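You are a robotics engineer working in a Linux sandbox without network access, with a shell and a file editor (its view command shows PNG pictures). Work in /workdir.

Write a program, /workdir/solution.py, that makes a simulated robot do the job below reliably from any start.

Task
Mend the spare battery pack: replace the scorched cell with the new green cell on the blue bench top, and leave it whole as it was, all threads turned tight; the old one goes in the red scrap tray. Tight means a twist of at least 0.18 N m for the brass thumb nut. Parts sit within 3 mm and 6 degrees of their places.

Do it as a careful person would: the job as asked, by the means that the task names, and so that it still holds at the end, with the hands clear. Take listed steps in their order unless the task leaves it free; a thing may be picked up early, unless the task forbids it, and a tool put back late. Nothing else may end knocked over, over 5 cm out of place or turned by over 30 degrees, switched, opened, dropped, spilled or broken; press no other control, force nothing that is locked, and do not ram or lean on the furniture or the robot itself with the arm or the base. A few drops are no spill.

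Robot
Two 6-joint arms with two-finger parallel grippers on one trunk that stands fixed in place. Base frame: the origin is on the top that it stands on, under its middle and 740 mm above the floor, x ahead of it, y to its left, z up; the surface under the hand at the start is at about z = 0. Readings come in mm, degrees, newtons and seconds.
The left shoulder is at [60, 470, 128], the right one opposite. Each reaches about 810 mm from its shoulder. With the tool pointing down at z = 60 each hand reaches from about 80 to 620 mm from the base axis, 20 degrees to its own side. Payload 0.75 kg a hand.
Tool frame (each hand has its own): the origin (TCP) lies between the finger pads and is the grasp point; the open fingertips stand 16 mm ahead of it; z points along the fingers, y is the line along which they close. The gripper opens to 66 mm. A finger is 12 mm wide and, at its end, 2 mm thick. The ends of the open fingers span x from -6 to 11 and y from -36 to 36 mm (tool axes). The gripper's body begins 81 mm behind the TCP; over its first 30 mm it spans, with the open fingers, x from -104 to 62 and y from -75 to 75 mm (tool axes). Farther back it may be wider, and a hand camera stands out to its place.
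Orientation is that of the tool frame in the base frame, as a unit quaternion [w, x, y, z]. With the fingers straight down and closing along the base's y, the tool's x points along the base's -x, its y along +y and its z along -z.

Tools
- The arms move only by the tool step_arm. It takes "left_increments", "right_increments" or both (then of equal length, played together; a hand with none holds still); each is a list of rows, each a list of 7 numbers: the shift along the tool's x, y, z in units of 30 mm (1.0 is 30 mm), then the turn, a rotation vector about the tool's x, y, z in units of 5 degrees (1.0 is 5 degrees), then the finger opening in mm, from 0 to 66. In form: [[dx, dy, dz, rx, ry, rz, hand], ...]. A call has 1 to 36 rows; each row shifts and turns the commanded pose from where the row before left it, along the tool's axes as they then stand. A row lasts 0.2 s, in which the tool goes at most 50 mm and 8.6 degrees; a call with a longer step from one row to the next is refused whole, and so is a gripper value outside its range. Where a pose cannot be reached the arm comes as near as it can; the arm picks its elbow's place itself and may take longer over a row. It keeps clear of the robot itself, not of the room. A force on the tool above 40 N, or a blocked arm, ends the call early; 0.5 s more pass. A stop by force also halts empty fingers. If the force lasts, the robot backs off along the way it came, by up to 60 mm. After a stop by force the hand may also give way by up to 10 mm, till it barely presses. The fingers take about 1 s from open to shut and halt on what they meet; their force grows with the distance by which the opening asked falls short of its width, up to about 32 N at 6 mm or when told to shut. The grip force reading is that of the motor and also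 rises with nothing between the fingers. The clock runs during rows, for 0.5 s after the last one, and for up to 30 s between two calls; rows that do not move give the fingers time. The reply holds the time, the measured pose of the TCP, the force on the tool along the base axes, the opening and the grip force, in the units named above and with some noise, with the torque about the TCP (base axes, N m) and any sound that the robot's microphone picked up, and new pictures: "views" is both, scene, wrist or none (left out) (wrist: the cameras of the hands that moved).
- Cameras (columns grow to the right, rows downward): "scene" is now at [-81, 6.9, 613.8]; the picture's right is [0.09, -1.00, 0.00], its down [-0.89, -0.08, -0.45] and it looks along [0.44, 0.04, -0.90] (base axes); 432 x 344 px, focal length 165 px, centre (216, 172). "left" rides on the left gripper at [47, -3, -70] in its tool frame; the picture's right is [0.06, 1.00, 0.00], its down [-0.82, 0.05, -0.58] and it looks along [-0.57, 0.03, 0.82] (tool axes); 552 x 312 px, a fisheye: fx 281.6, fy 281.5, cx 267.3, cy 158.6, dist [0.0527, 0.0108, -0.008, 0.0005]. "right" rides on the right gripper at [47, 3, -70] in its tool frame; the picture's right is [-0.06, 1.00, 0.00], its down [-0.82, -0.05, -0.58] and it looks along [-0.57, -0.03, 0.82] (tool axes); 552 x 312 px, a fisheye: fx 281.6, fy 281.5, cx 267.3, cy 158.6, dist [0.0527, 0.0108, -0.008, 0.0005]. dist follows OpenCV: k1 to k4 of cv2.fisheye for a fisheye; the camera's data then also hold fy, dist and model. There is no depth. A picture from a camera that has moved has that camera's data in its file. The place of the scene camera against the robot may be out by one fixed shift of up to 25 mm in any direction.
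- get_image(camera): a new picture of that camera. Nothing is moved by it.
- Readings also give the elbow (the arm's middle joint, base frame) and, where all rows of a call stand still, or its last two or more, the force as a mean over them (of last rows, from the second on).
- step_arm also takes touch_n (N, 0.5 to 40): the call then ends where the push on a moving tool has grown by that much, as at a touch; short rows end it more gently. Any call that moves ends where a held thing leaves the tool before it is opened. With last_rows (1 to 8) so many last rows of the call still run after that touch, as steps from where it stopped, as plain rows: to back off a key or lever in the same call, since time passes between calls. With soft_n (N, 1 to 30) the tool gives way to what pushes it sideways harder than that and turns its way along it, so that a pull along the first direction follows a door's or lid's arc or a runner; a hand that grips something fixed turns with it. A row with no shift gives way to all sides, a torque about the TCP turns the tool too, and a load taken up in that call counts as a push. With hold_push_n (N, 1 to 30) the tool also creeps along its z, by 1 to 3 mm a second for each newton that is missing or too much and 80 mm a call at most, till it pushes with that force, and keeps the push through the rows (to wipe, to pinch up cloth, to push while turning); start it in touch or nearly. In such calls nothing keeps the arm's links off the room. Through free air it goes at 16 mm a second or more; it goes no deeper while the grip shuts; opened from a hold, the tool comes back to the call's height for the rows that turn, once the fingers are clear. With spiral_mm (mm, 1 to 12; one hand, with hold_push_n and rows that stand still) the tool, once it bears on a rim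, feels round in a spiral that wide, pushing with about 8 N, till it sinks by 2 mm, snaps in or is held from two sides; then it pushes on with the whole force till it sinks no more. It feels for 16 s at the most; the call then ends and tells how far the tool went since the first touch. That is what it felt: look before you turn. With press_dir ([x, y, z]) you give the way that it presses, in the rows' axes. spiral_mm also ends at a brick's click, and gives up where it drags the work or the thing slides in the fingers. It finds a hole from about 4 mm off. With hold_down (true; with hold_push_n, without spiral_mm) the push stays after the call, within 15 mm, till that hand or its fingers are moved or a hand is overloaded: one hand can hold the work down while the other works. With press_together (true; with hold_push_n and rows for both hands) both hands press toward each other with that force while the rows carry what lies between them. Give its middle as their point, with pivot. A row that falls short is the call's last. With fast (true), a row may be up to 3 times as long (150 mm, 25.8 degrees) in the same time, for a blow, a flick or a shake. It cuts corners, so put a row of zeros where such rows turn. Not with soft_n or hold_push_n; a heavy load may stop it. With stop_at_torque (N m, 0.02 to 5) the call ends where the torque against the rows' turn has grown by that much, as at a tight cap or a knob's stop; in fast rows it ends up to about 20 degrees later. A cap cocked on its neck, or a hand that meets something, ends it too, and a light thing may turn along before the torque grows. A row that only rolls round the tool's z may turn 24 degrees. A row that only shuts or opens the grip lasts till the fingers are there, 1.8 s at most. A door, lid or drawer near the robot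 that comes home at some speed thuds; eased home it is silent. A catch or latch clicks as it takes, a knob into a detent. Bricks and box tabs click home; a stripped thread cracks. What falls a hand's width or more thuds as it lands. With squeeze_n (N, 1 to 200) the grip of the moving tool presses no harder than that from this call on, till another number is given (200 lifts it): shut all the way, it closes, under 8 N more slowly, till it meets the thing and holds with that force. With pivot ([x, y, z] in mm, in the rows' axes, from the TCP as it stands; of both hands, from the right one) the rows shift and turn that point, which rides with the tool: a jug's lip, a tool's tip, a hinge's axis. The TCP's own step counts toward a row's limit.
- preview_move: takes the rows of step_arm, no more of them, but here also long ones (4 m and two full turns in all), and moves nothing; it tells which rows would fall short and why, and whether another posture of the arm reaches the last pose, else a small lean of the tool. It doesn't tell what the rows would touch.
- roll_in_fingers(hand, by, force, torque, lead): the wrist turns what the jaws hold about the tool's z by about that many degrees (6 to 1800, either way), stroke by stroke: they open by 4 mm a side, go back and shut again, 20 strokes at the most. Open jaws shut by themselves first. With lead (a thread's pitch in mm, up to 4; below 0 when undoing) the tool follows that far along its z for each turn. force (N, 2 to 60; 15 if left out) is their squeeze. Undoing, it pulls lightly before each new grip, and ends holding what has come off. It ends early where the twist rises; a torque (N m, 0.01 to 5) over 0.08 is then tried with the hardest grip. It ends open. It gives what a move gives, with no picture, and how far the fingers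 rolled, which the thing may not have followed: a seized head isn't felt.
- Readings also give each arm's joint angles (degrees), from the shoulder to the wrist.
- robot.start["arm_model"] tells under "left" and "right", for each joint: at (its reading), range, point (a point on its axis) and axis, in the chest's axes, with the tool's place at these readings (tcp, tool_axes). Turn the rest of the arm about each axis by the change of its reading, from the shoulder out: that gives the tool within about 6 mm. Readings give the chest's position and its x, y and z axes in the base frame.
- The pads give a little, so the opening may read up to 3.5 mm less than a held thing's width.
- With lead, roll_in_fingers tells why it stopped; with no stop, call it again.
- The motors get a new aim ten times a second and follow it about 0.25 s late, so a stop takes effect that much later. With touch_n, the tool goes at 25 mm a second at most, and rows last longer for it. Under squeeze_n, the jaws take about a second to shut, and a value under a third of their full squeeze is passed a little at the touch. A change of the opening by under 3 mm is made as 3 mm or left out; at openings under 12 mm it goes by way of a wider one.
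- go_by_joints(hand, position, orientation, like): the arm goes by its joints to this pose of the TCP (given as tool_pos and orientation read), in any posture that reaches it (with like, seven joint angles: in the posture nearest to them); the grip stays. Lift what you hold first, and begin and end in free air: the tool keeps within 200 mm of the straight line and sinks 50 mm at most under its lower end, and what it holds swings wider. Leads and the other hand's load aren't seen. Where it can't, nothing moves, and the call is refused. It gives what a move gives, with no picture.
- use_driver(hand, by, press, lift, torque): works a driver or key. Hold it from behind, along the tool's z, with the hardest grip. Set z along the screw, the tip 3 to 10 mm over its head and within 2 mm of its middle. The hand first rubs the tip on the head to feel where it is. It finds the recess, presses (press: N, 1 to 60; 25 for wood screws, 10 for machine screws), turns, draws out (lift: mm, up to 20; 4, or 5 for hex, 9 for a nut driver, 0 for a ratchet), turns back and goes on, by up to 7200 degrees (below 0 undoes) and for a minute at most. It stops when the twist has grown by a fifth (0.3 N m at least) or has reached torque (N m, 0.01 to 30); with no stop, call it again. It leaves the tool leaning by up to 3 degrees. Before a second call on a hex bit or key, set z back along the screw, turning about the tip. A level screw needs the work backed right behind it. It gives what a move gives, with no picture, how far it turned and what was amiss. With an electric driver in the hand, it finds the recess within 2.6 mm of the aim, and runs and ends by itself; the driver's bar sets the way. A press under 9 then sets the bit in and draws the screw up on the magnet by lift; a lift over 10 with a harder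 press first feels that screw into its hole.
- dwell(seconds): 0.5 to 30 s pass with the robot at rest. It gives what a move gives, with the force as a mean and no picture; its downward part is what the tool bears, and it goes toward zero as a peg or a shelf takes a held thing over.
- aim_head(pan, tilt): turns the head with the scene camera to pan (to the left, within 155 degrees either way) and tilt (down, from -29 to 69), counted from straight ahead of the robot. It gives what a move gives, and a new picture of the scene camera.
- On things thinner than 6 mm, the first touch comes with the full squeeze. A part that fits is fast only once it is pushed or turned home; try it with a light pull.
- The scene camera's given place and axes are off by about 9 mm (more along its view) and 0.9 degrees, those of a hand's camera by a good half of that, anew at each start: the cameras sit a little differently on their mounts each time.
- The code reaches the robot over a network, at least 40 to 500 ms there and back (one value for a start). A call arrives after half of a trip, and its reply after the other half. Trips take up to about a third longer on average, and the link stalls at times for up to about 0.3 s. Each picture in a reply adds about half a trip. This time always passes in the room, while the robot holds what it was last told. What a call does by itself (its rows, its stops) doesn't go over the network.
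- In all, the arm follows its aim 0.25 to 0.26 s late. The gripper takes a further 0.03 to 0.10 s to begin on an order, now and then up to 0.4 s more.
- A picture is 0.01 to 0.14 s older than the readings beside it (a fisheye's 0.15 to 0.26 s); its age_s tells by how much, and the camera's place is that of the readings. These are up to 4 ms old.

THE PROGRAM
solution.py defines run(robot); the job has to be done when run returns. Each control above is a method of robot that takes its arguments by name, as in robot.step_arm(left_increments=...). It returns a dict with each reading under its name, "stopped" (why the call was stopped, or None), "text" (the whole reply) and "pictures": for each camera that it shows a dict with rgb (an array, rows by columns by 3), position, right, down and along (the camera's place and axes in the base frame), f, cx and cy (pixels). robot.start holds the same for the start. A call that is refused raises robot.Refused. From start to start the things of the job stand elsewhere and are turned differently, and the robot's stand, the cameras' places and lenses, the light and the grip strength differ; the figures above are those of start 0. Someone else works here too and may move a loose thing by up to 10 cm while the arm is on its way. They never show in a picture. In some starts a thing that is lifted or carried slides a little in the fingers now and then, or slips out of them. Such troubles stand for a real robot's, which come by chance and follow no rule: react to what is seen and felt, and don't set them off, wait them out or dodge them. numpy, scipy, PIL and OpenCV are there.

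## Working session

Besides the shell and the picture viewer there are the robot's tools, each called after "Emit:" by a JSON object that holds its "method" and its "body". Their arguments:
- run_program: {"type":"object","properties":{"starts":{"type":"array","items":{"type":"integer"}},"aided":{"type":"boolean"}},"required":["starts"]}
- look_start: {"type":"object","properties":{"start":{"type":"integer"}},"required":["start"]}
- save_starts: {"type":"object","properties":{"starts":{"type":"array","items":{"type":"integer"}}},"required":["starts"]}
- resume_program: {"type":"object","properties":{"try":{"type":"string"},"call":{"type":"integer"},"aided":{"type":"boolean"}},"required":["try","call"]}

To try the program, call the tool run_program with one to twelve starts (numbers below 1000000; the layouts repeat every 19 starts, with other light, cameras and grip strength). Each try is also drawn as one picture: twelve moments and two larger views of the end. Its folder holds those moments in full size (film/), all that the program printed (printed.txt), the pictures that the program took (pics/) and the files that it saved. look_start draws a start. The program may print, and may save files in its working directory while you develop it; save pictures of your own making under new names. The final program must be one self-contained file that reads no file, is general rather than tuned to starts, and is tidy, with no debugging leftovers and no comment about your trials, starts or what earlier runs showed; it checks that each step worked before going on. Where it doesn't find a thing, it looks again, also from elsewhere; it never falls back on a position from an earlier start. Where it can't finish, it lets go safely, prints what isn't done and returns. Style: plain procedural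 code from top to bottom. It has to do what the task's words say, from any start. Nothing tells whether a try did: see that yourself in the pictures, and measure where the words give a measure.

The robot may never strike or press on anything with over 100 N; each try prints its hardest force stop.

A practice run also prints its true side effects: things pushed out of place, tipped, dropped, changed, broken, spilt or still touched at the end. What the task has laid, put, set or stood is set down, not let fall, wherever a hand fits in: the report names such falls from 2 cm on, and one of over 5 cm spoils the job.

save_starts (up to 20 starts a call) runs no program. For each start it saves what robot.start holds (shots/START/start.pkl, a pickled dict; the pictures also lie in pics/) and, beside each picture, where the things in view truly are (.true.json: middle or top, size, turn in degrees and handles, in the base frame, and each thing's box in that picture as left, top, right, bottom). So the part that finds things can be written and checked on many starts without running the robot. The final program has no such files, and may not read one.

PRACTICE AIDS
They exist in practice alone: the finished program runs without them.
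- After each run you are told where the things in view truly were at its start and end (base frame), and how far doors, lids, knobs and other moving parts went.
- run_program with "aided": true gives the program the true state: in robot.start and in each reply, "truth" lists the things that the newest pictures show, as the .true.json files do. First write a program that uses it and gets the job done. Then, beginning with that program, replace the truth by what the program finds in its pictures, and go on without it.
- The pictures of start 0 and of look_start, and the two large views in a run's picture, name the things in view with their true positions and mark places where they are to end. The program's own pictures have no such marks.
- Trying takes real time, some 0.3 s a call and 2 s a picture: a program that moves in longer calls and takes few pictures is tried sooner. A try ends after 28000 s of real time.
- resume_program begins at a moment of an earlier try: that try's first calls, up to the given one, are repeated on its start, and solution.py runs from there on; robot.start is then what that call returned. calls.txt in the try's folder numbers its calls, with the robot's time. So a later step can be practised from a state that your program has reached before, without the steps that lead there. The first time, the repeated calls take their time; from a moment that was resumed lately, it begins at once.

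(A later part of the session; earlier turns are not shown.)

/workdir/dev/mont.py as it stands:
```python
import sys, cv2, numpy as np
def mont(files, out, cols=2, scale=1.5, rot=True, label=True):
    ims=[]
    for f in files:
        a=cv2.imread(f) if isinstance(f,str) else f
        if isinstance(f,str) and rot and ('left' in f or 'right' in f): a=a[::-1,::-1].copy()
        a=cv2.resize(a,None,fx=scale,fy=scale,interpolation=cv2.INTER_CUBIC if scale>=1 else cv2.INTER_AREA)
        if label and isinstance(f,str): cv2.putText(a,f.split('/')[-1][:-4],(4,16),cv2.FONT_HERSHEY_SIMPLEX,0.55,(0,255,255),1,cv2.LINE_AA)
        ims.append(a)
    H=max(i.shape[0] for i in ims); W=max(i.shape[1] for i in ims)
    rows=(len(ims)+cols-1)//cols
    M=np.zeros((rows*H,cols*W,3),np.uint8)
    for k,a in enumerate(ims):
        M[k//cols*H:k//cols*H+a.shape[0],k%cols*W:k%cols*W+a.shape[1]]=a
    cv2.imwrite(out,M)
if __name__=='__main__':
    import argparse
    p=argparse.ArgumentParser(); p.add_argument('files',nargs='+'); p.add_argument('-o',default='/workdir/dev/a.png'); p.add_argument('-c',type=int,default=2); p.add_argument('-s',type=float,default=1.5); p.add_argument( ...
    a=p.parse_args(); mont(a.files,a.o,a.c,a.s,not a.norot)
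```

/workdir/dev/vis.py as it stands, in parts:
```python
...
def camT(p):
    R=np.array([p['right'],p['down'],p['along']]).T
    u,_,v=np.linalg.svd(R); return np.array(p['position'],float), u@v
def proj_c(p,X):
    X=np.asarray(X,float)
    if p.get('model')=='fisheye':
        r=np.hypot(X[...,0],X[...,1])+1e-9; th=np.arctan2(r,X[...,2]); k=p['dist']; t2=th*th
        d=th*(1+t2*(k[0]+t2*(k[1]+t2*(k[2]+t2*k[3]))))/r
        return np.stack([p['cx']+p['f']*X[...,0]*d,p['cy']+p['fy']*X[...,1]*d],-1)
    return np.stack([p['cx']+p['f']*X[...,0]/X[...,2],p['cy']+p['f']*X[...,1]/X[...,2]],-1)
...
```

```bash
cd /workdir; cat runs/004*/printed.txt | sed 's/  */ /g'
```

```text
 [ -67.4 -194.5 -76.8] t 2.3 cmd [200. 180. 250.] err [-0.9 4.5 -1.7] [0.69 0.23 0.11] q [64.1, -7.4, 0.0, 94.6, -0.1, 93.6, 64.2] F [-2.4, 3.8, -1.4]
 [0, 0, 0] t 3.4 cmd [200. 180. 250.] err [-0.9 3.8 -1.8] [0.57 0.11 0.23] q [64.2, -7.4, 0.0, 94.5, -0.1, 93.5, 64.3] F [-1.6, 2.8, -1.4]
 [0, 0, 0] t 4.4 cmd [200. 180. 250.] err [-0.8 3.7 -1.7] [0.57 0.11 0.23] q [64.2, -7.3, 0.0, 94.5, -0.1, 93.5, 64.3] F [-1.1, 2.9, -1.4]
 [1, 0, 0] t 5.5 cmd [201. 180. 250.] err [-1.7 3.3 -1.8] [0.57 0.11 0.23] q [64.2, -7.2, 0.0, 94.4, -0.1, 93.5, 64.3] F [-0.8, 3.4, -2.0]
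 [1, 0, 0] t 6.6 cmd [202. 180. 250.] err [-1.8 2.4 -1.8] [0.57 0.11 0. ] q [64.1, -7.0, 0.0, 94.2, -0.1, 93.5, 64.1] F [-0.8, 3.1, -1.4]
 [1, 0, 0] t 7.6 cmd [203. 180. 250.] err [-2.5 2.4 -1.9] [0.57 0.11 0.11] q [64.0, -7.0, 0.0, 94.1, -0.1, 93.5, 64.0] F [-2.2, 4.3, -1.9]
 [1, 0, 0] t 8.7 cmd [204. 180. 250.] err [-1.7 2.3 -1.7] [0.57 0.11 0. ] q [63.8, -6.8, 0.0, 94.0, -0.1, 93.4, 63.7] F [-1.5, 3.1, -1.8]
 [1, 0, 0] t 9.7 cmd [205. 180. 250.] err [-2.4 2.2 -1.8] [0.57 0.11 0. ] q [63.7, -6.8, 0.0, 94.0, -0.1, 93.4, 63.7] F [-2.1, 2.7, -1.4]
 [1, 0, 0] t 10.8 cmd [206. 180. 250.] err [-2. 2.3 -2.2] [0.57 0.11 0. ] q [63.5, -6.7, 0.0, 93.9, -0.1, 93.4, 63.5] F [-2.2, 3.5, -2.2]
 [1, 0, 0] t 11.8 cmd [207. 180. 250.] err [-1.6 1.5 -1.2] [0.46 0.11 0. ] q [63.3, -6.5, 0.0, 93.5, -0.1, 93.4, 63.2] F [-2.0, 2.9, -1.7]
 [1, 0, 0] t 12.9 cmd [208. 180. 250.] err [-1.8 0.9 -1.4] [0.46 0.11 0. ] q [63.2, -6.4, 0.0, 93.4, -0.1, 93.4, 63.2] F [-1.7, 4.0, -3.3]
 [-1, 0, 0] t 13.9 cmd [207. 180. 250.] err [-0.7 0.8 -1.3] [0.46 0.11 0. ] q [63.2, -6.4, 0.0, 93.4, -0.1, 93.4, 63.2] F [-0.3, 0.6, -1.2]
 [-1, 0, 0] t 14.9 cmd [206. 180. 250.] err [ 0.3 0.8 -1.2] [0.46 0.11 0. ] q [63.2, -6.3, 0.0, 93.4, -0.1, 93.4, 63.2] F [-0.2, 1.3, -0.6]
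 [-1, 0, 0] t 16.0 cmd [205. 180. 250.] err [ 1.4 0.8 -1.2] [0.46 0. 0.11] q [63.2, -6.3, 0.0, 93.4, -0.1, 93.4, 63.2] F [0.0, 0.5, -0.5]
 [-1, 0, 0] t 17.0 cmd [204. 180. 250.] err [ 1.4 0.5 -1.4] [0.46 0. 0.11] q [63.4, -6.3, 0.0, 93.4, -0.1, 93.4, 63.5] F [-0.4, 0.1, 0.1]
 [-1, 0, 0] t 18.1 cmd [203. 180. 250.] err [ 1.3 -0.1 -1.3] [0.46 0. 0.11] q [63.6, -6.3, 0.0, 93.4, -0.1, 93.4, 63.6] F [-0.9, -0.3, 0.4]
 [-1, 0, 0] t 19.1 cmd [202. 180. 250.] err [ 1.6 -0.3 -1.5] [0.46 0. 0.11] q [63.8, -6.4, 0.0, 93.4, -0.1, 93.4, 63.9] F [1.1, -3.5, 0.8]
 [-1, 0, 0] t 20.2 cmd [201. 180. 250.] err [ 1.7 -0.9 -1.4] [0.46 0. 0.11] q [64.0, -6.4, 0.0, 93.4, -0.1, 93.4, 64.1] F [1.5, -2.9, 2.0]
 [-1, 0, 0] t 21.2 cmd [200. 180. 250.] err [ 1.8 -1. -1.6] [0.46 0.11 0.23] q [64.1, -6.4, 0.0, 93.4, -0.1, 93.4, 64.2] F [1.3, -2.4, 1.7]
 [0, 0, 1] t 22.3 cmd [200. 180. 251.] err [ 1.7 -0.9 -2.7] [0.46 0.11 0.23] q [64.1, -6.4, 0.0, 93.5, -0.1, 93.4, 64.2] F [1.0, -1.8, -0.1]
 [0, 0, 1] t 23.4 cmd [200. 180. 252.] err [ 1.6 -0.6 -3.7] [0.57 0.11 0.23] q [64.1, -6.4, 0.0, 93.5, -0.1, 93.5, 64.2] F [1.0, -2.3, -0.7]
 [0, 0, 1] t 24.4 cmd [200. 180. 253.] err [ 1. 0.1 -4.7] [0.8 0.23 0.23] q [64.2, -6.4, 0.0, 93.5, -0.1, 93.7, 64.3] F [-0.6, 1.0, -2.3]
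 [0, 0, 1] t 25.4 cmd [200. 180. 254.] err [ 0.8 0.4 -5.3] [0.92 0.23 0.23] q [64.2, -6.4, 0.0, 93.4, -0.1, 93.9, 64.3] F [0.4, 0.2, -2.4]
 [0, 0, 1] t 26.5 cmd [200. 180. 255.] err [ 1. 0.1 -5.3] [0.92 0.23 0.23] q [64.2, -6.4, 0.0, 93.3, -0.1, 94.0, 64.3] F [-0.4, 1.3, -3.8]
 [0, 0, 1] t 27.5 cmd [200. 180. 256.] err [ 1. 0.4 -4.2] [0.8 0.23 0.23] q [64.2, -6.4, 0.0, 92.9, -0.1, 94.4, 64.3] F [-0.7, 1.5, -2.3]
 [0, 0, 1] t 28.6 cmd [200. 180. 257.] err [ 0.8 0.4 -4.4] [0.8 0.23 0.23] q [64.2, -6.4, 0.0, 92.7, -0.1, 94.6, 64.3] F [-0.7, 2.7, -2.3]
 [0, 0, 1] t 29.7 cmd [200. 180. 258.] err [ 0.8 0.4 -5.2] [0.8 0.23 0.23] q [64.2, -6.4, 0.0, 92.6, -0.1, 94.6, 64.3] F [-0.2, 2.3, -2.5]
 [0, 0, -1] t 30.7 cmd [200. 180. 257.] err [ 0.8 0.3 -3.9] [0.8 0.23 0.23] q [64.2, -6.4, 0.0, 92.6, -0.1, 94.6, 64.3] F [-1.2, 1.1, -2.6]
 [0, 0, -1] t 31.8 cmd [200. 180. 256.] err [ 0.7 0.3 -2.6] [0.8 0.23 0.11] q [64.2, -6.4, 0.0, 92.6, -0.1, 94.6, 64.3] F [0.3, 0.3, -0.2]
 [0, 0, -1] t 32.8 cmd [200. 180. 255.] err [ 0.9 0.1 -1.6] [0.69 0.11 0.11] q [64.2, -6.4, 0.0, 92.6, -0.1, 94.5, 64.3] F [0.5, -2.9, 1.9]
 [0, 0, -1] t 33.9 cmd [200. 180. 254.] err [ 1.2 -0.3 -1.3] [0.46 0.11 0.11] q [64.2, -6.5, 0.0, 92.7, -0.1, 94.3, 64.3] F [2.2, -3.2, 2.4]
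 [0, 0, -1] t 34.9 cmd [200. 180. 253.] err [ 1.3 -0.5 -0.4] [0.46 0. 0.11] q [64.2, -6.5, 0.0, 92.7, -0.1, 94.2, 64.3] F [1.1, -3.0, 1.9]
 [0, 0, -1] t 36.0 cmd [200. 180. 252.] err [ 1.3 -0.5 -0.8] [0.46 0. 0.23] q [64.2, -6.5, 0.0, 93.0, -0.1, 94.0, 64.3] F [1.1, -3.2, 2.4]
 [0, 0, -1] t 37.0 cmd [200. 180. 251.] err [ 1.3 -0.7 0.1] [0.46 0. 0.23] q [64.2, -6.5, 0.0, 93.0, -0.1, 93.9, 64.3] F [1.4, -2.4, 2.9]
 [0, 0, -1] t 38.1 cmd [200. 180. 250.] err [ 1.4 -0.8 0.3] [0.34 0. 0.23] q [64.2, -6.5, 0.0, 93.2, -0.1, 93.7, 64.3] F [1.3, -2.6, 3.2]
 [40, 0, 0] t 39.4 cmd [240. 180. 250.] err [-1. 1.7 -1.5] [0.34 0. 0.11] q [58.3, -3.5, 0.0, 90.2, -0.1, 93.7, 58.3] F [-3.2, 3.8, -3.4]
 [-40, 0, 0] t 40.6 cmd [200. 180. 250.] err [ 2.7 -1.1 -4.1] [1.03 0.34 0.11] q [64.0, -6.0, 0.0, 93.5, -0.1, 93.5, 64.0] F [2.7, -4.8, 2.2]
 [0, 40, 0] t 41.9 cmd [200. 220. 250.] err [ 0.4 -1.5 -2.8] [0.8 0.23 0.11] q [61.0, -12.8, 0.0, 100.3, -0.1, 93.3, 61.0] F [1.2, -3.6, 1.7]
 [0, -40, 0] t 43.1 cmd [200. 180. 250.] err [ 0.1 3.6 -2.3] [0.57 0.11 0.11] q [64.0, -7.2, 0.0, 94.5, -0.2, 93.4, 64.1] F [-1.7, 2.6, -2.4]
 [0, 0, 40] t 44.4 cmd [200. 180. 290.] err [ 0.9 1.8 -2.1] [0.34 0. 0.23] q [64.1, -6.2, 0.0, 85.6, -0.2, 100.9, 64.2] F [-1.4, 4.0, -3.0]
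 [0, 0, -40] t 45.6 cmd [200. 180. 250.] err [ 2.1 -0.9 -2. ] [0.8 0.23 0.23] q [64.1, -6.2, 0.0, 93.3, -0.2, 93.7, 64.2] F [1.6, -3.4, 1.2]
 [40, 0, 0] t 46.9 cmd [240. 180. 250.] err [-1.5 0.9 -1.8] [0.34 0. 0.11] q [58.4, -3.4, 0.0, 90.2, -0.1, 93.6, 58.5] F [-2.4, 2.9, -2.8]
 [-40, 0, 0] t 48.1 cmd [200. 180. 250.] err [ 2.6 -2.2 -3.8] [1.03 0.23 0.11] q [64.1, -5.8, 0.0, 93.3, -0.2, 93.5, 64.1] F [2.7, -4.5, 2.2]
 [0, 40, 0] t 49.4 cmd [200. 220. 250.] err [ 0.2 -1.7 -2.5] [0.69 0.23 0.11] q [61.0, -12.9, 0.0, 100.3, -0.1, 93.3, 61.1] F [1.8, -3.8, 2.0]
 [0, -40, 0] t 50.6 cmd [200. 180. 250.] err [-0.7 3. -1.8] [0.57 0.11 0.11] q [64.2, -7.2, 0.0, 94.4, -0.2, 93.4, 64.2] F [-1.4, 3.4, -2.0]
 [0, 0, 40] t 51.8 cmd [200. 180. 290.] err [ 0.1 1.3 -2.1] [0.46 0. 0.23] q [64.2, -6.2, 0.0, 85.6, -0.2, 100.9, 64.3] F [-0.7, 3.7, -2.4]
 [0, 0, -40] t 53.1 cmd [200. 180. 250.] err [ 1.5 -1.2 -2. ] [0.8 0.23 0.23] q [64.2, -6.2, 0.0, 93.3, -0.2, 93.7, 64.3] F [1.8, -3.4, 2.2]
 [0, 0, 0] t 65.0 cmd [200. 180. 250.] err [ 1.1 -0.6 -2.6] [0.8 0.11 0.23] q [64.2, -6.3, 0.0, 93.6, -0.2, 93.5, 64.3] F [1.7, -2.0, 0.9]
```

```bash
cd /workdir; cat > dev/lib1.py <<'EOF'
import numpy as np, cv2, json, pickle
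from scipy.spatial.transform import Rotation as Rot
np.set_printoptions(suppress=True, precision=2, linewidth=200)
DOWN = np.array([[-1.,0,0],[0,1,0],[0,0,-1]])
def rz(d): return Rot.from_euler('z', d, degrees=True).as_matrix()
def ry(d): return Rot.from_euler('y', d, degrees=True).as_matrix()
def rx(d): return Rot.from_euler('x', d, degrees=True).as_matrix()
def quat2R(q): return Rot.from_quat([q[1],q[2],q[3],q[0]]).as_matrix()
class S: pass
def pose(h): return np.array(S.last[h+'_tool_pos']), quat2R(S.last[h+'_orientation'])
def init(robot):
    S.robot=robot; S.last=robot.start; S.grip={h:min(66,robot.start[h+'_gripper_width']) for h in ('left','right')}
    S.log=[robot.start]; S.cmd={h:pose(h) for h in ('left','right')}; S.verbose=True
def truth(name,r=None):
    return [t for t in (r or S.robot.start)['truth'] if name in t['name']]
def rows_to(p0,R0,p1,R1,grip,step=30,turn=7):
    rv=Rot.from_matrix(R0.T@R1).as_rotvec()
    n=int(max(1,np.ceil(np.linalg.norm(p1-p0)/step),np.ceil(np.degrees(np.linalg.norm(rv))/turn)))
    rows=[];R=R0
    for i in range(n):
        rows.append(list(R.T@(p1-p0)/n/30)+list(np.degrees(rv)/n/5)+[grip])
        R=R@Rot.from_rotvec(rv/n).as_matrix()
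    return [[float(v) for v in r] for r in rows]
def call(name,**kw):
    r=getattr(S.robot,name)(**kw); r['call']=(name,kw); S.log.append(r)
    if 'left_tool_pos' in r: S.last=r
    return r
def step(h,rows,**kw): return call('step_arm',**{h+'_increments':rows},**kw)
def show(h,tag=''):
    if not S.verbose: return
    p,R=pose(h); r=S.last
    print(len(S.log)-1,tag,h[0],'t',r['time_s'],'p',p,'rot',Rot.from_matrix(R@DOWN.T).as_euler('xyz',degrees=True).round(1),'F',r[h+'_ft_force'],'T',r[h+'_torque'],'w',r[h+'_gripper_width'],r[h+'_grasp_force'],r['stopped'] or '')
def go(h,p,R=None,step_=30,**kw):
    p0,R0=S.cmd[h]
    if R is None: R=R0
    p=np.array(p,float)
    rows=rows_to(p0,R0,p,R,S.grip[h],step_)
    while rows:
        step(h,rows[:36],**kw); rows=rows[36:]
    S.cmd[h]=(p,R); S.last['cmd']=(h,p,R)
    if S.last['stopped']: S.cmd[h]=pose(h)
    show(h,'go %s'%p.round(1))
    return S.last
def grip(h,w,n=1,**kw):
    S.grip[h]=w; step(h,[[0,0,0,0,0,0,w]]*n,**kw); show(h,'grip %s'%w)
def pic(c):
    r=call('get_image',camera=c); r['state']={k:v for k,v in S.last.items() if k not in('pictures','text','truth','state')}; return r
def dump():
    pickle.dump(S.log,open('log.pkl','wb'))
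EOF
cat dev/lib1.py > solution.py; cat >> solution.py <<'EOF'
def run(robot):
    init(robot); S.verbose=False
    rng=np.random.default_rng(1)
    b=truth('pack base')[0]; c=np.array(b['centre'])
    for h,sh,yaws in (('left',np.array([60,470]),list(range(-150,60,15))+list(range(50,-150,-15))),('right',np.array([60,-470]),list(range(0,150,15))+list(range(140,0,-20)))):
        o='right' if h=='left' else 'left'
        go(o,[200,-470 if o=='right' else 470,300],DOWN)
        for w in (66,40,20,0):
            grip(h,w,2); pic(h)
        for yaw in yaws:
            R=rz(yaw)@ry(rng.uniform(-12,25))@rx(rng.uniform(-10,10))@DOWN
            z=rng.uniform(175,250)
            along=R@np.array([-0.40,0,0.92]); cam=R@np.array([47,0,-70])
            t=(z+cam[2]-70)/-along[2]
            p=np.array([c[0],c[1],70])-t*along-cam
            if np.linalg.norm(p[:2])<130: continue
            wr=p-200*R[:,2]
            if np.hypot(np.linalg.norm(wr[:2]-sh),wr[2]-128)>590: continue
            grip(h,66) if S.grip[h]!=66 else None
            go(h,p,R); step(h,[[0,0,0,0,0,0,66]]); S.last['cmd']=(h,p,R); pic(h)
    dump()
EOF
```

```text
(no output)
```

Emit:
{"method": "run_program", "body": {"starts": [16,0,4], "aided": true}}

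```text
start 16: the program ran to its end; ended at 101 s after 113 calls; force stops 0; side effects: none; picture: runs/005_start16/film.png
truly, at the start (base frame, mm): battery pack base middle [202.0, 102.0, 63.0], turned -80.0 degrees; green cell middle [152.0, -129.0, 22.0], turned -90.0 degrees; battery pack hood middle [202.0, 102.0, 65.0], turned -80.0 degrees; brass thumb nut middle [185.0, 193.0, 124.0], turned -80.0 degrees; brass thumb nut middle [219.0, 12.0, 124.0], turned -80.0 degrees; scrap top [190.0, -255.0, 4.0], turned -90.0 degrees; battery leaflet middle [411.0, 108.0, 133.0], turned -86.0 degrees; red scrap tray middle [190.0, -255.0, 16.0], turned -90.0 degrees; bench meter range knob middle [324.0, 479.0, 50.0], turned to 0.0 degrees (shut 0.0, open 180.0); safety goggles middle [460.0, -420.0, 37.0], turned -115.0 degrees
truly, at the end (base frame, mm): battery pack base middle [202.0, 102.0, 63.0], turned -80.0 degrees; green cell middle [152.0, -129.0, 22.0], turned -90.0 degrees; battery pack hood middle [202.0, 102.0, 65.0], turned -80.0 degrees; brass thumb nut middle [185.0, 193.0, 124.0], turned -80.0 degrees; brass thumb nut middle [219.0, 12.0, 124.0], turned -80.0 degrees; scrap top [190.0, -255.0, 4.0], turned -90.0 degrees; battery leaflet middle [411.0, 108.0, 133.0], turned -86.0 degrees; bench meter range knob middle [324.0, 479.0, 50.0], turned to 0.0 degrees (shut 0.0, open 180.0); red scrap tray middle [190.0, -255.0, 16.0], turned -90.0 degrees; bench meter middle [446.0, 550.0, 45.0], turned -85.0 degrees
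truly, parts that move: bench meter range knob turns from 0 (shut) to 180 (open) degrees: 0 at the start, 0 to 0 on the way, 0 at the end

start 0: the program ran to its end; ended at 102 s after 113 calls; force stops 0; side effects: none; picture: runs/005_start0/film.png
truly, at the start (base frame, mm): battery pack base middle [175.0, 52.0, 63.0], turned -95.0 degrees; green cell middle [302.0, -79.0, 22.0], turned -90.0 degrees; battery pack hood middle [175.0, 52.0, 65.0], turned -95.0 degrees; brass thumb nut middle [183.0, 144.0, 124.0], turned -95.0 degrees; brass thumb nut middle [166.0, -39.0, 124.0], turned -95.0 degrees; scrap top [340.0, -205.0, 4.0], turned -90.0 degrees; battery leaflet middle [499.0, 217.0, 133.0], turned -82.0 degrees; red scrap tray middle [340.0, -205.0, 16.0], turned -90.0 degrees; bench meter range knob middle [474.0, 529.0, 50.0], turned to 0.0 degrees (shut 0.0, open 180.0)
truly, at the end (base frame, mm): battery pack base middle [175.0, 52.0, 63.0], turned -95.0 degrees; green cell middle [302.0, -79.0, 22.0], turned -90.0 degrees; battery pack hood middle [175.0, 52.0, 65.0], turned -95.0 degrees; brass thumb nut middle [183.0, 144.0, 124.0], turned -95.0 degrees; brass thumb nut middle [166.0, -39.0, 124.0], turned -95.0 degrees; scrap top [340.0, -205.0, 4.0], turned -90.0 degrees; red scrap tray middle [340.0, -205.0, 16.0], turned -90.0 degrees; bench meter range knob middle [474.0, 529.0, 50.0], turned to 0.0 degrees (shut 0.0, open 180.0); battery leaflet middle [499.0, 217.0, 133.0], turned -82.0 degrees
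truly, parts that move: bench meter range knob turns from 0 (shut) to 180 (open) degrees: 0 at the start, 0 to 0 on the way, 0 at the end

start 4: the program ran to its end; ended at 110 s after 116 calls; force stops 0; side effects: none; picture: runs/005_start4/film.png
truly, at the start (base frame, mm): battery pack base middle [207.0, 92.0, 63.0], turned -51.0 degrees; green cell middle [252.0, -179.0, 22.0], turned -90.0 degrees; battery pack hood middle [207.0, 93.0, 65.0], turned -51.0 degrees; brass thumb nut middle [149.0, 164.0, 124.0], turned -51.0 degrees; brass thumb nut middle [264.0, 21.0, 124.0], turned -51.0 degrees; scrap top [290.0, -305.0, 4.0], turned -90.0 degrees; battery leaflet middle [546.0, 68.0, 133.0], turned -85.0 degrees; bench meter range knob middle [424.0, 429.0, 50.0], turned to 0.0 degrees (shut 0.0, open 180.0); red scrap tray middle [290.0, -305.0, 16.0], turned -90.0 degrees
truly, at the end (base frame, mm): battery pack base middle [207.0, 92.0, 63.0], turned -51.0 degrees; green cell middle [252.0, -179.0, 22.0], turned -90.0 degrees; battery pack hood middle [207.0, 93.0, 65.0], turned -51.0 degrees; brass thumb nut middle [149.0, 164.0, 124.0], turned -51.0 degrees; brass thumb nut middle [264.0, 21.0, 124.0], turned -51.0 degrees; scrap top [290.0, -305.0, 4.0], turned -90.0 degrees; bench meter range knob middle [424.0, 429.0, 50.0], turned to 0.0 degrees (shut 0.0, open 180.0); battery leaflet middle [546.0, 68.0, 133.0], turned -85.0 degrees; red scrap tray middle [290.0, -305.0, 16.0], turned -90.0 degrees; bench meter middle [545.0, 500.0, 45.0], turned -85.0 degrees
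truly, parts that move: bench meter range knob turns from 0 (shut) to 180 (open) degrees: 0 at the start, 0 to 0 on the way, 0 at the end
```

```bash
cd /workdir; ls runs/005_start0/pics/*.png | wc -l; python3 dev/mont.py $(ls runs/005_start0/pics/*.png | tail -n +4) -c 6 -s 0.55
```

```text
42
```

View /workdir/dev/a.png

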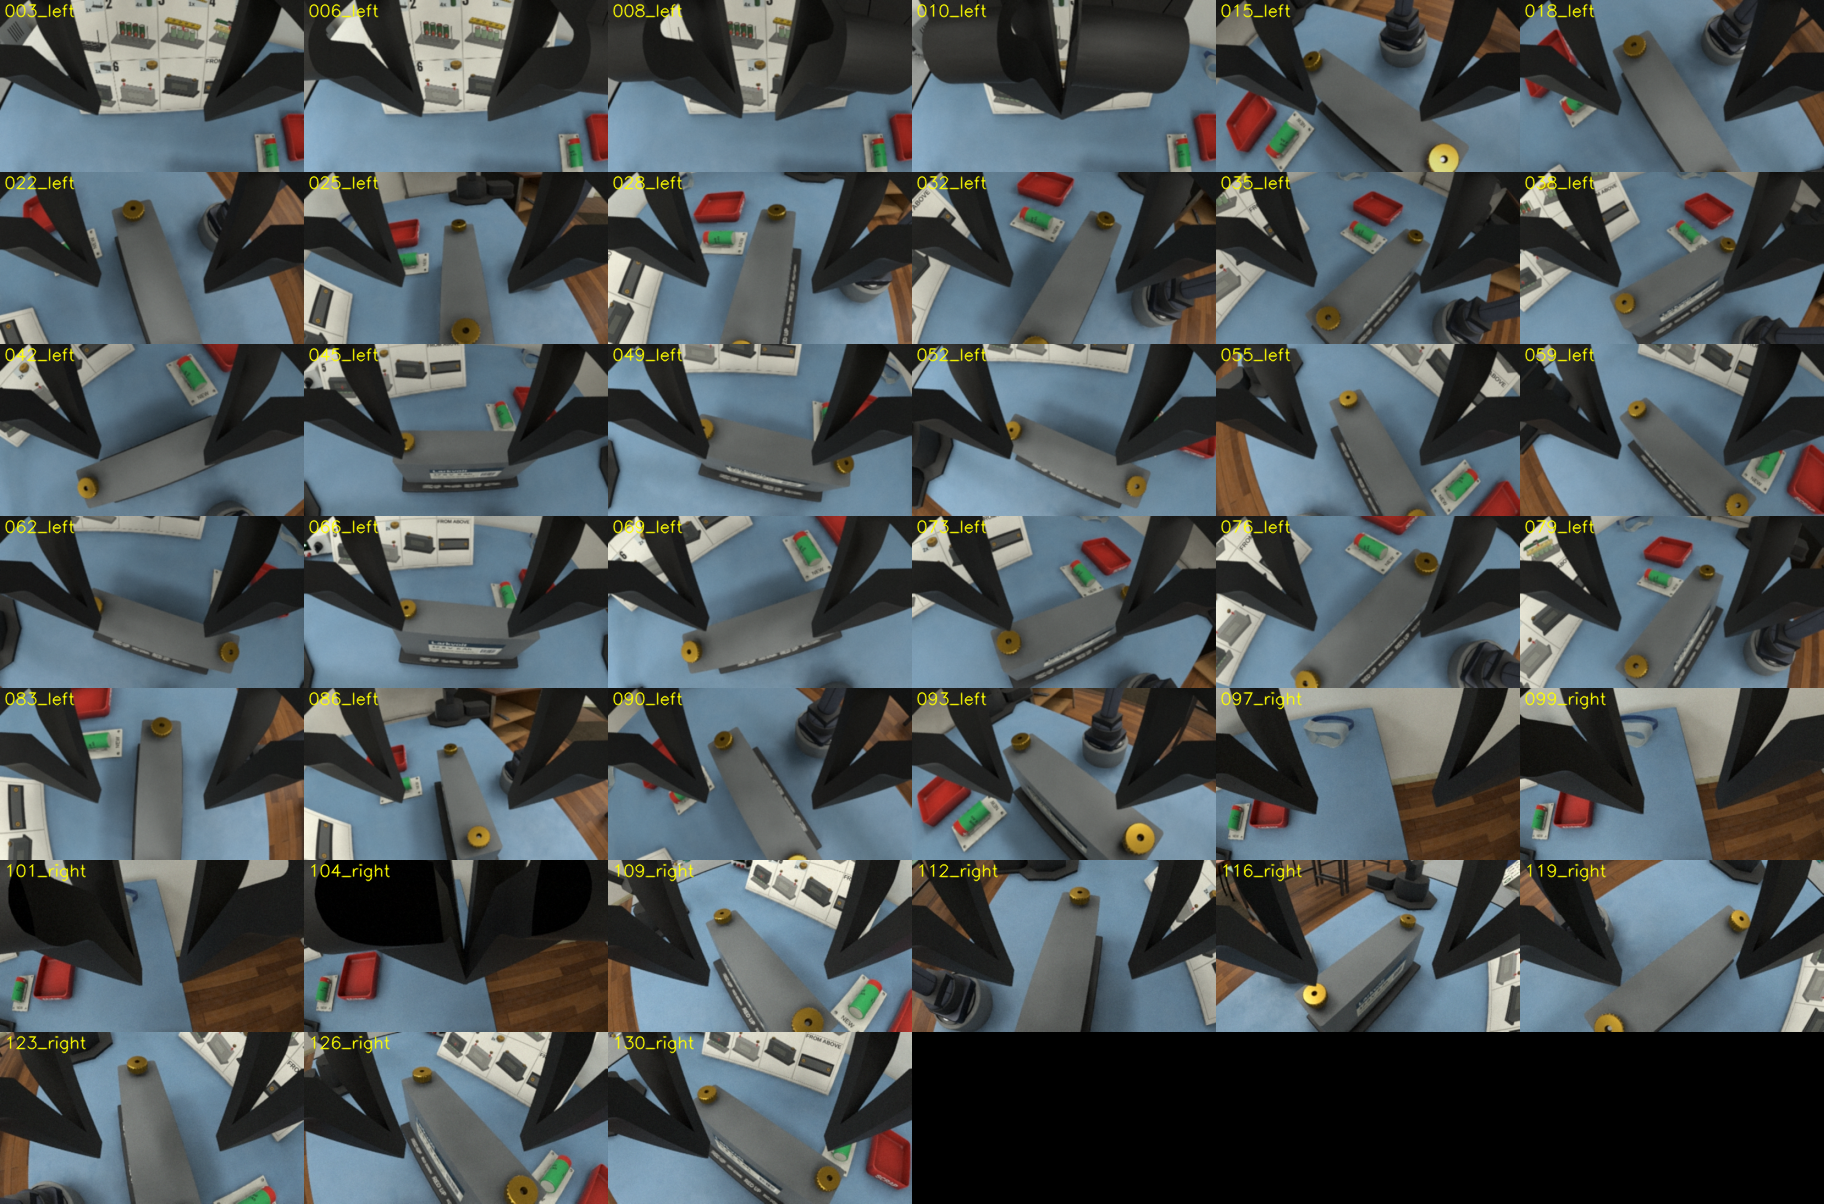

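```bash
cd /workdir/dev; cat > edge.py <<'EOF'
from vis import *
from scipy.ndimage import map_coordinates
def box(x0,x1,y0,y1,z0,z1,**k): return dict(kind='box',lo=np.array([x0,y0,z0],float),hi=np.array([x1,y1,z1],float),**k)
def cyl(x,y,r,z0,z1,**k): return dict(kind='cyl',c=np.array([x,y],float),r=r,z0=z0,z1=z1,**k)
def ring(x,y,r,z,**k): return dict(kind='ring',c=np.array([x,y],float),r=r,z=z,**k)
def hidden(solids,P,eye,eps=0.4):
    D=eye-P; L=np.linalg.norm(D,axis=1); D=D/L[:,None]; D=np.where(np.abs(D)<1e-9,1e-9,D)
    out=np.zeros(len(P),bool)
    for s in solids:
        if s['kind']=='box':
            a=(s['lo']+0.05-P)/D; b=(s['hi']-0.05-P)/D
            t0=np.minimum(a,b).max(1); t1=np.maximum(a,b).min(1)
        elif s['kind']=='cyl':
            o=P[:,:2]-s['c']; A=(D[:,:2]**2).sum(1); B=(o*D[:,:2]).sum(1); C=(o*o).sum(1)-(s['r']-0.05)**2
            disc=B*B-A*C; q=np.sqrt(np.maximum(disc,0))
            a=(s['z0']+0.05-P[:,2])/D[:,2]; b=(s['z1']-0.05-P[:,2])/D[:,2]
            t0=np.maximum((-B-q)/A,np.minimum(a,b)); t1=np.where(disc>0,np.minimum((-B+q)/A,np.maximum(a,b)),-1)
        else: continue
        out|=(t1>np.maximum(t0,0))&(t0<L)
    return out
def edges(solids,eye,ds=3.0):
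    P=[];T=[];I=[]
    def seg(a,b,i):
        n=max(2,int(np.linalg.norm(b-a)/ds)); t=(np.arange(n)+.5)/n
        P.append(a+t[:,None]*(b-a)); T.append(np.tile((b-a)/np.linalg.norm(b-a),(n,1))); I.append(np.full(n,i))
    def cir(c,r,z,i):
        n=max(12,int(2*np.pi*r/ds*1.5)); t=np.arange(n)*2*np.pi/n
        P.append(np.c_[c[0]+r*np.cos(t),c[1]+r*np.sin(t),np.full(n,z)]); T.append(np.c_[-np.sin(t),np.cos(t),np.zeros(n)]); I.append(np.full(n,i))
    for i,s in enumerate(solids):
        if s.get('mute'): continue
        if s['kind']=='box':
            for ax in range(3):
                for u in(0,1):
                    for v in(0,1):
                        a=s['lo'].copy(); a[(ax+1)%3]=(s['lo'],s['hi'])[u][(ax+1)%3]; a[(ax+2)%3]=(s['lo'],s['hi'])[v][(ax+2)%3]
                        b=a.copy(); b[ax]=s['hi'][ax]
                        if s.get('nofoot') and ax!=2 and a[2]==s['lo'][2]: continue
                        seg(a,b,i)
        elif s['kind']=='cyl':
            cir(s['c'],s['r'],s['z1'],i)
            if not s.get('nofoot'): cir(s['c'],s['r'],s['z0'],i)
            d=eye[:2]-s['c']; n=np.linalg.norm(d)
            if n>s['r']*1.05:
                for sg in(-1,1):
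                    an=np.arctan2(d[1],d[0])+sg*np.arccos(s['r']/n); q=s['c']+s['r']*np.array([np.cos(an),np.sin(an)])
                    seg(np.r_[q,s['z0']],np.r_[q,s['z1']],i)
        else: cir(s['c'],s['r'],s['z'],i)
    P=np.vstack(P);T=np.vstack(T);I=np.concatenate(I); v=~hidden(solids,P,eye)
    return P[v],T[v],I[v]
def prep(p):
    if 'img' not in p: p['img']=cv2.GaussianBlur(p['rgb'].astype(np.float32),(0,0),0.8)
    return p['img']
def search(p,uv,nrm,w,mask=None):
    img=prep(p); s=np.arange(-w-1,w+1.01,0.5); tan=nrm[:,::-1]*[1,-1]
    prof=0
    for o in(-1.5,0,1.5):
        g=(uv+o*tan)[:,None]+s[None,:,None]*nrm[:,None]
        prof=prof+cv2.remap(img,g[...,0].astype(np.float32),g[...,1].astype(np.float32),cv2.INTER_LINEAR,borderMode=cv2.BORDER_REPLICATE)/3
    G=np.linalg.norm(prof[:,2:]-prof[:,:-2],axis=2); s=s[1:-1]
    g=uv[:,None]+s[None,:,None]*nrm[:,None]
    H,W=img.shape[:2]
    bad=(g[...,0]<2)|(g[...,0]>W-3)|(g[...,1]<2)|(g[...,1]>H-3)
    if mask is not None: bad|=mask[np.clip(g[...,1].round().astype(int),0,H-1),np.clip(g[...,0].round().astype(int),0,W-1)]
    pk=np.zeros_like(bad); pk[:,1:-1]=(G[:,1:-1]>=G[:,:-2])&(G[:,1:-1]>G[:,2:])
    sc=np.where(pk&~bad,np.sqrt(G)*np.exp(-0.5*(s/(0.7*w))**2),0); k=np.clip(sc.argmax(1),1,len(s)-2); r=np.arange(len(k))
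    a,b,c=G[r,k-1],G[r,k],G[r,k+1]
    off=s[k]+0.5*np.clip(0.5*(a-c)/np.minimum(a-2*b+c,-1e-6),-1,1)
    return off,np.where(sc[r,k]>0,b,0),~bad[:,len(s)//2]
def fit(p,solids,c,R,mask=None,ws=(16,12,9,6,4,3,2.5,2.5),prior=(15,5),minG=3.0):
    """c,R: camera pose in the object's frame."""
    c0,R0=c.copy(),R.copy()
    for w in ws:
        P,T,I=edges(solids,c)
        X=(P-c)@R; ok=X[:,2]>15; P,T,I,X=P[ok],T[ok],I[ok],X[ok]
        uv=proj_c(p,X); t=proj_c(p,X+0.1*T@R)-uv; t/=np.linalg.norm(t,axis=1,keepdims=True)+1e-12; n=t[:,::-1]*[1,-1]
        off,g,seen=search(p,uv,n,w,mask); ok=seen&(g>minG)
        if ok.sum()<10: return c,R,dict(n=0,rms=9,frac=0,cov=np.eye(6)*1e3)
        P,n,tgt,g,I=P[ok],n[ok],(uv+off[:,None]*n)[ok],g[ok],I[ok]
        for it in range(4):
            def res(c,R): return ((proj_c(p,(P-c)@R)-tgt)*n).sum(1)
            r=res(c,R); J=np.stack([(res(c+d[:3],Rot.from_rotvec(np.radians(d[3:])).as_matrix()@R)-r)/0.01 for d in np.eye(6)*0.01],1)
            sg=max(0.4,w*0.2); wt=np.minimum(g/12,1)/(1+(r/sg)**2)**2/sg**2/4
            pr=np.r_[np.full(3,prior[0]**-2.),np.full(3,prior[1]**-2.)]; x=np.r_[c-c0,Rot.from_matrix(R@R0.T).as_rotvec(degrees=True)]
            H=J.T@(J*wt[:,None])+np.diag(pr); d=-np.linalg.solve(H,J.T@(wt*r)+pr*x)
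            c=c+d[:3]; R=Rot.from_rotvec(np.radians(d[3:])).as_matrix()@R
    r=res(c,R); inl=np.abs(r)<1
    return c,R,dict(n=int(inl.sum()),frac=inl.sum()/max(1,seen.sum()),rms=np.sqrt(np.mean(r[inl]**2)),cov=np.linalg.inv(H),P=P,r=r,I=I,tgt=tgt,nrm=n,g=g)
def overlay(p,solids,c,R,s=1.5,info=None,rot=True):
    img=cv2.resize(p['rgb'][...,::-1].copy(),None,fx=s,fy=s,interpolation=cv2.INTER_CUBIC)
    P,T,I=edges(solids,c,2.0); X=(P-c)@R
    for u in (proj_c(p,X[X[:,2]>5])+.5)*s-.5: cv2.circle(img,tuple(np.round(np.clip(u,-1e3,1e4)*16).astype(int)),10,(0,255,0),-1,cv2.LINE_AA,4)
    return img[::-1,::-1].copy() if rot and p.get('model')=='fisheye' else img
EOF
cat > t2.py <<'EOF'
from edge import *
from mont import mont
import sys
PACK=[box(-120,120,-46,46,0,8,nofoot=0),box(-110.5,110.5,-27.5,27.5,14,116,nofoot=1),cyl(-92,0,13,116,132),cyl(92,0,13,116,132),ring(-92,0,3,132),ring(92,0,3,132)]
out={}
for st in (0,16,4):
    L=pickle.load(open(f'../runs/005_start{st}/log.pkl','rb'))
    b=[t for t in L[0]['truth'] if 'base' in t['name']][0]; Ro=rz(b['yaw']); co=np.array(b['centre'])*[1,1,0]
    ims=[]
    for h in('left','right'):
        rs=[r for r in L[1:] if h in r.get('pictures',{})][4:]
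        if not rs: continue
        mx=np.max([r['pictures'][h]['rgb'].max(2) for r in rs],0); mask=cv2.dilate((cv2.GaussianBlur(mx,(0,0),1)<75).astype(np.uint8),np.ones((7,7)))>0
        for r in rs:
            p=r['pictures'][h]; c,R=camT(p); c0,R0=Ro.T@(c-co),Ro.T@R
            best=None
            for k in range(6):
                d=np.random.default_rng(k).normal(size=3)*5*(k>0)
                x=fit(p,PACK,c0+d,R0,mask)
                if best is None or x[2]['n']>best[2]['n']: best=x
            c1,R1,info=best
            cw,Rw=Ro@c1+co,Ro@R1
            print(st,h[0],np.array(r['state'][h+'_joint angles']).round(),'dc',cw-c,'dR',Rot.from_matrix(Rw@R.T).as_rotvec(degrees=True),info['n'],'%.2f %.2f'%(info['frac'],info['rms']),np.sqrt(np.diag(info['cov']))[3:]) if st==0 else 0
            out.setdefault((st,h),[]).append(dict(state=r['state'],c=cw,R=Rw,cr=c,Rr=R,info=info,Ro=Ro,co=co,p=p))
            ims.append(overlay(p,PACK,c1,R1,1.5))
    if st==0: mont(ims[::6],'a.png',2,1)
pickle.dump(out,open('cal.pkl','wb'))
EOF
time python3 t2.py | sed 's/  */ /g'
```

```text
0 l [ 77. 6. 0. 91. -10. 76. -71.] dc [-3.2 5.53 0.14] dR [-0.62 1.35 3.21] 246 0.81 0.32 [0.08 0.19 0.07]
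0 l [ 83. 31. 0. 52. -17. 114. -56.] dc [-6.24 3.14 1.44] dR [-0.56 -1.04 2.81] 266 0.71 0.29 [0.09 0.35 0.06]
0 l [ 80. 29. 0. 54. -12. 113. -44.] dc [-1.38 1. 1.64] dR [-0.15 0.58 2.83] 251 0.89 0.31 [0.08 0.38 0.06]
0 l [ 69. -7. 0. 102. 2. 74. -36.] dc [-4.55 0.43 1.53] dR [-0.44 1.18 2.97] 306 0.86 0.40 [0.12 0.18 0.06]
0 l [ 78. 6. 0. 89. -6. 84. -12.] dc [ 1.25 1.28 -1.74] dR [-1.24 1.79 2.73] 282 0.87 0.45 [0.11 0.24 0.07]
0 l [69. 12. 0. 79. 6. 94. -6.] dc [ 0.86 2.23 -0.81] dR [-1.21 1.28 2.56] 244 0.83 0.49 [0.13 0.29 0.07]
0 l [73. -2. 0. 92. 3. 85. 13.] dc [ 0.98 -3.58 4.56] dR [0.31 1.64 2.96] 402 0.82 0.38 [0.09 0.12 0.07]
0 l [80. 2. 0. 84. -1. 92. 35.] dc [ 4.81 -3.66 4.84] dR [0.3 1.91 2.98] 380 0.82 0.44 [0.1 0.19 0.11]
0 l [ 69. 38. 0. 38. 13. 124. 44.] dc [2.98 1.1 6.8 ] dR [-0.57 -0.08 1.98] 291 0.79 0.37 [0.08 0.44 0.07]
0 l [81. 1. 0. 86. 1. 87. 66.] dc [ 8.55 -3.36 6.23] dR [0.31 2.31 2.83] 267 0.65 0.33 [0.14 0.17 0.1 ]
0 l [74. 5. 0. 86. 9. 84. 74.] dc [ 9.91 -1.21 4.62] dR [0.16 2.3 2.7 ] 345 0.77 0.38 [0.09 0.18 0.07]
0 l [ 68. 19. 0. 63. 16. 102. 85.] dc [10.36 -1.3 3.63] dR [0.86 1.77 2.49] 322 0.87 0.32 [0.08 0.28 0.06]
0 l [ 76. 9. 0. 78. 5. 84. 126.] dc [11.72 3.16 3.96] dR [0.22 2.26 2.84] 286 0.81 0.37 [0.09 0.36 0.09]
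0 l [ 76. 16. 0. 69. 6. 93. 111.] dc [12.17 -0.21 3.61] dR [0.78 2.05 2.95] 328 0.81 0.34 [0.09 0.28 0.08]
0 l [66. 11. 0. 77. 18. 92. 73.] dc [ 9.62 -1.06 3.62] dR [0.51 1.97 2.48] 282 0.85 0.36 [0.08 0.26 0.06]
0 l [84. -1. 0. 90. -3. 82. 74.] dc [ 9.91 -2.73 7.07] dR [0.14 2.64 2.88] 288 0.66 0.29 [0.11 0.16 0.1 ]
0 l [ 72. 35. 0. 44. 10. 120. 49.] dc [ 6.85 -4.5 2.95] dR [1.19 0.81 2.49] 260 0.88 0.32 [0.09 0.29 0.06]
0 l [72. -2. 0. 94. 7. 81. 32.] dc [ 4.98 -3.69 4.53] dR [0.36 2.12 2.87] 332 0.79 0.33 [0.11 0.16 0.08]
0 l [ 77. 27. 0. 60. -1. 110. 21.] dc [ 2.47 -6.91 3.33] dR [1.03 0.6 3.11] 241 0.81 0.41 [0.1 0.32 0.12]
0 l [79. -1. 0. 90. -4. 88. 9.] dc [ 0.76 -2.8 3.49] dR [0.06 1.55 3.06] 425 0.84 0.36 [0.09 0.14 0.07]
0 l [ 77. 34. 0. 45. -8. 121. -25.] dc [-8.7 -4.84 -1.87] dR [ 0.21 -2.13 2.72] 250 0.70 0.32 [0.08 0.38 0.07]
0 l [ 62. -7. 0. 96. 6. 82. -54.] dc [-4.36 1.74 2.77] dR [-0.2 1.64 2.98] 356 0.78 0.36 [0.1 0.19 0.06]
0 l [ 85. 16. 0. 73. -19. 99. -48.] dc [-2.6 1.28 0.27] dR [-0.32 0.66 2.98] 274 0.83 0.38 [0.09 0.25 0.06]
0 l [ 69. 7. 0. 89. 1. 78. -76.] dc [-3.65 4.98 2.18] dR [-0.26 1.35 3.18] 385 0.84 0.37 [0.07 0.15 0.07]
0 r [79. 16. 0. 73. -0. 82. 19.] dc [14.2 -0.93 0.07] dR [-0.14 2.64 -1.62] 144 0.37 0.53 [0.19 0.23 0.12]
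0 r [ 76. 32. 0. 49. 0. 99. -29.] dc [-3.6 6.99 -8.1 ] dR [-0.4 0.88 -4.34] 248 0.92 0.28 [0.08 0.27 0.07]
0 r [ 67. 20. 0. 64. 6. 89. -67.] dc [-8.49 3.23 -5.85] dR [-0.54 1.46 -4.21] 405 0.81 0.43 [0.09 0.12 0.07]
0 r [ 84. 35. 0. 43. -16. 102. -61.] dc [-11.69 0.25 -11.19] dR [ 0.56 -1.68 -4.34] 253 0.82 0.32 [0.08 0.26 0.06]
0 r [ 78. 32. 0. 49. -1. 101. -2.] dc [10.26 5.63 -7.56] dR [ 0.09 4.23 -4.33] 196 0.72 0.38 [0.1 0.32 0.07]
0 r [85. 23. 0. 67. -9. 87. 26.] dc [ 6.77 0.61 -5.89] dR [0.95 1.62 0.88] 151 0.34 0.49 [0.15 0.21 0.14]
0 r [ 83. 35. 0. 40. -4. 107. 42.] dc [15.28 5.92 2.83] dR [ 0.58 3.47 -4. ] 242 0.58 0.44 [0.13 0.37 0.17]
real	1m33.066s
user	1m27.487s
sys	0m1.665s
```

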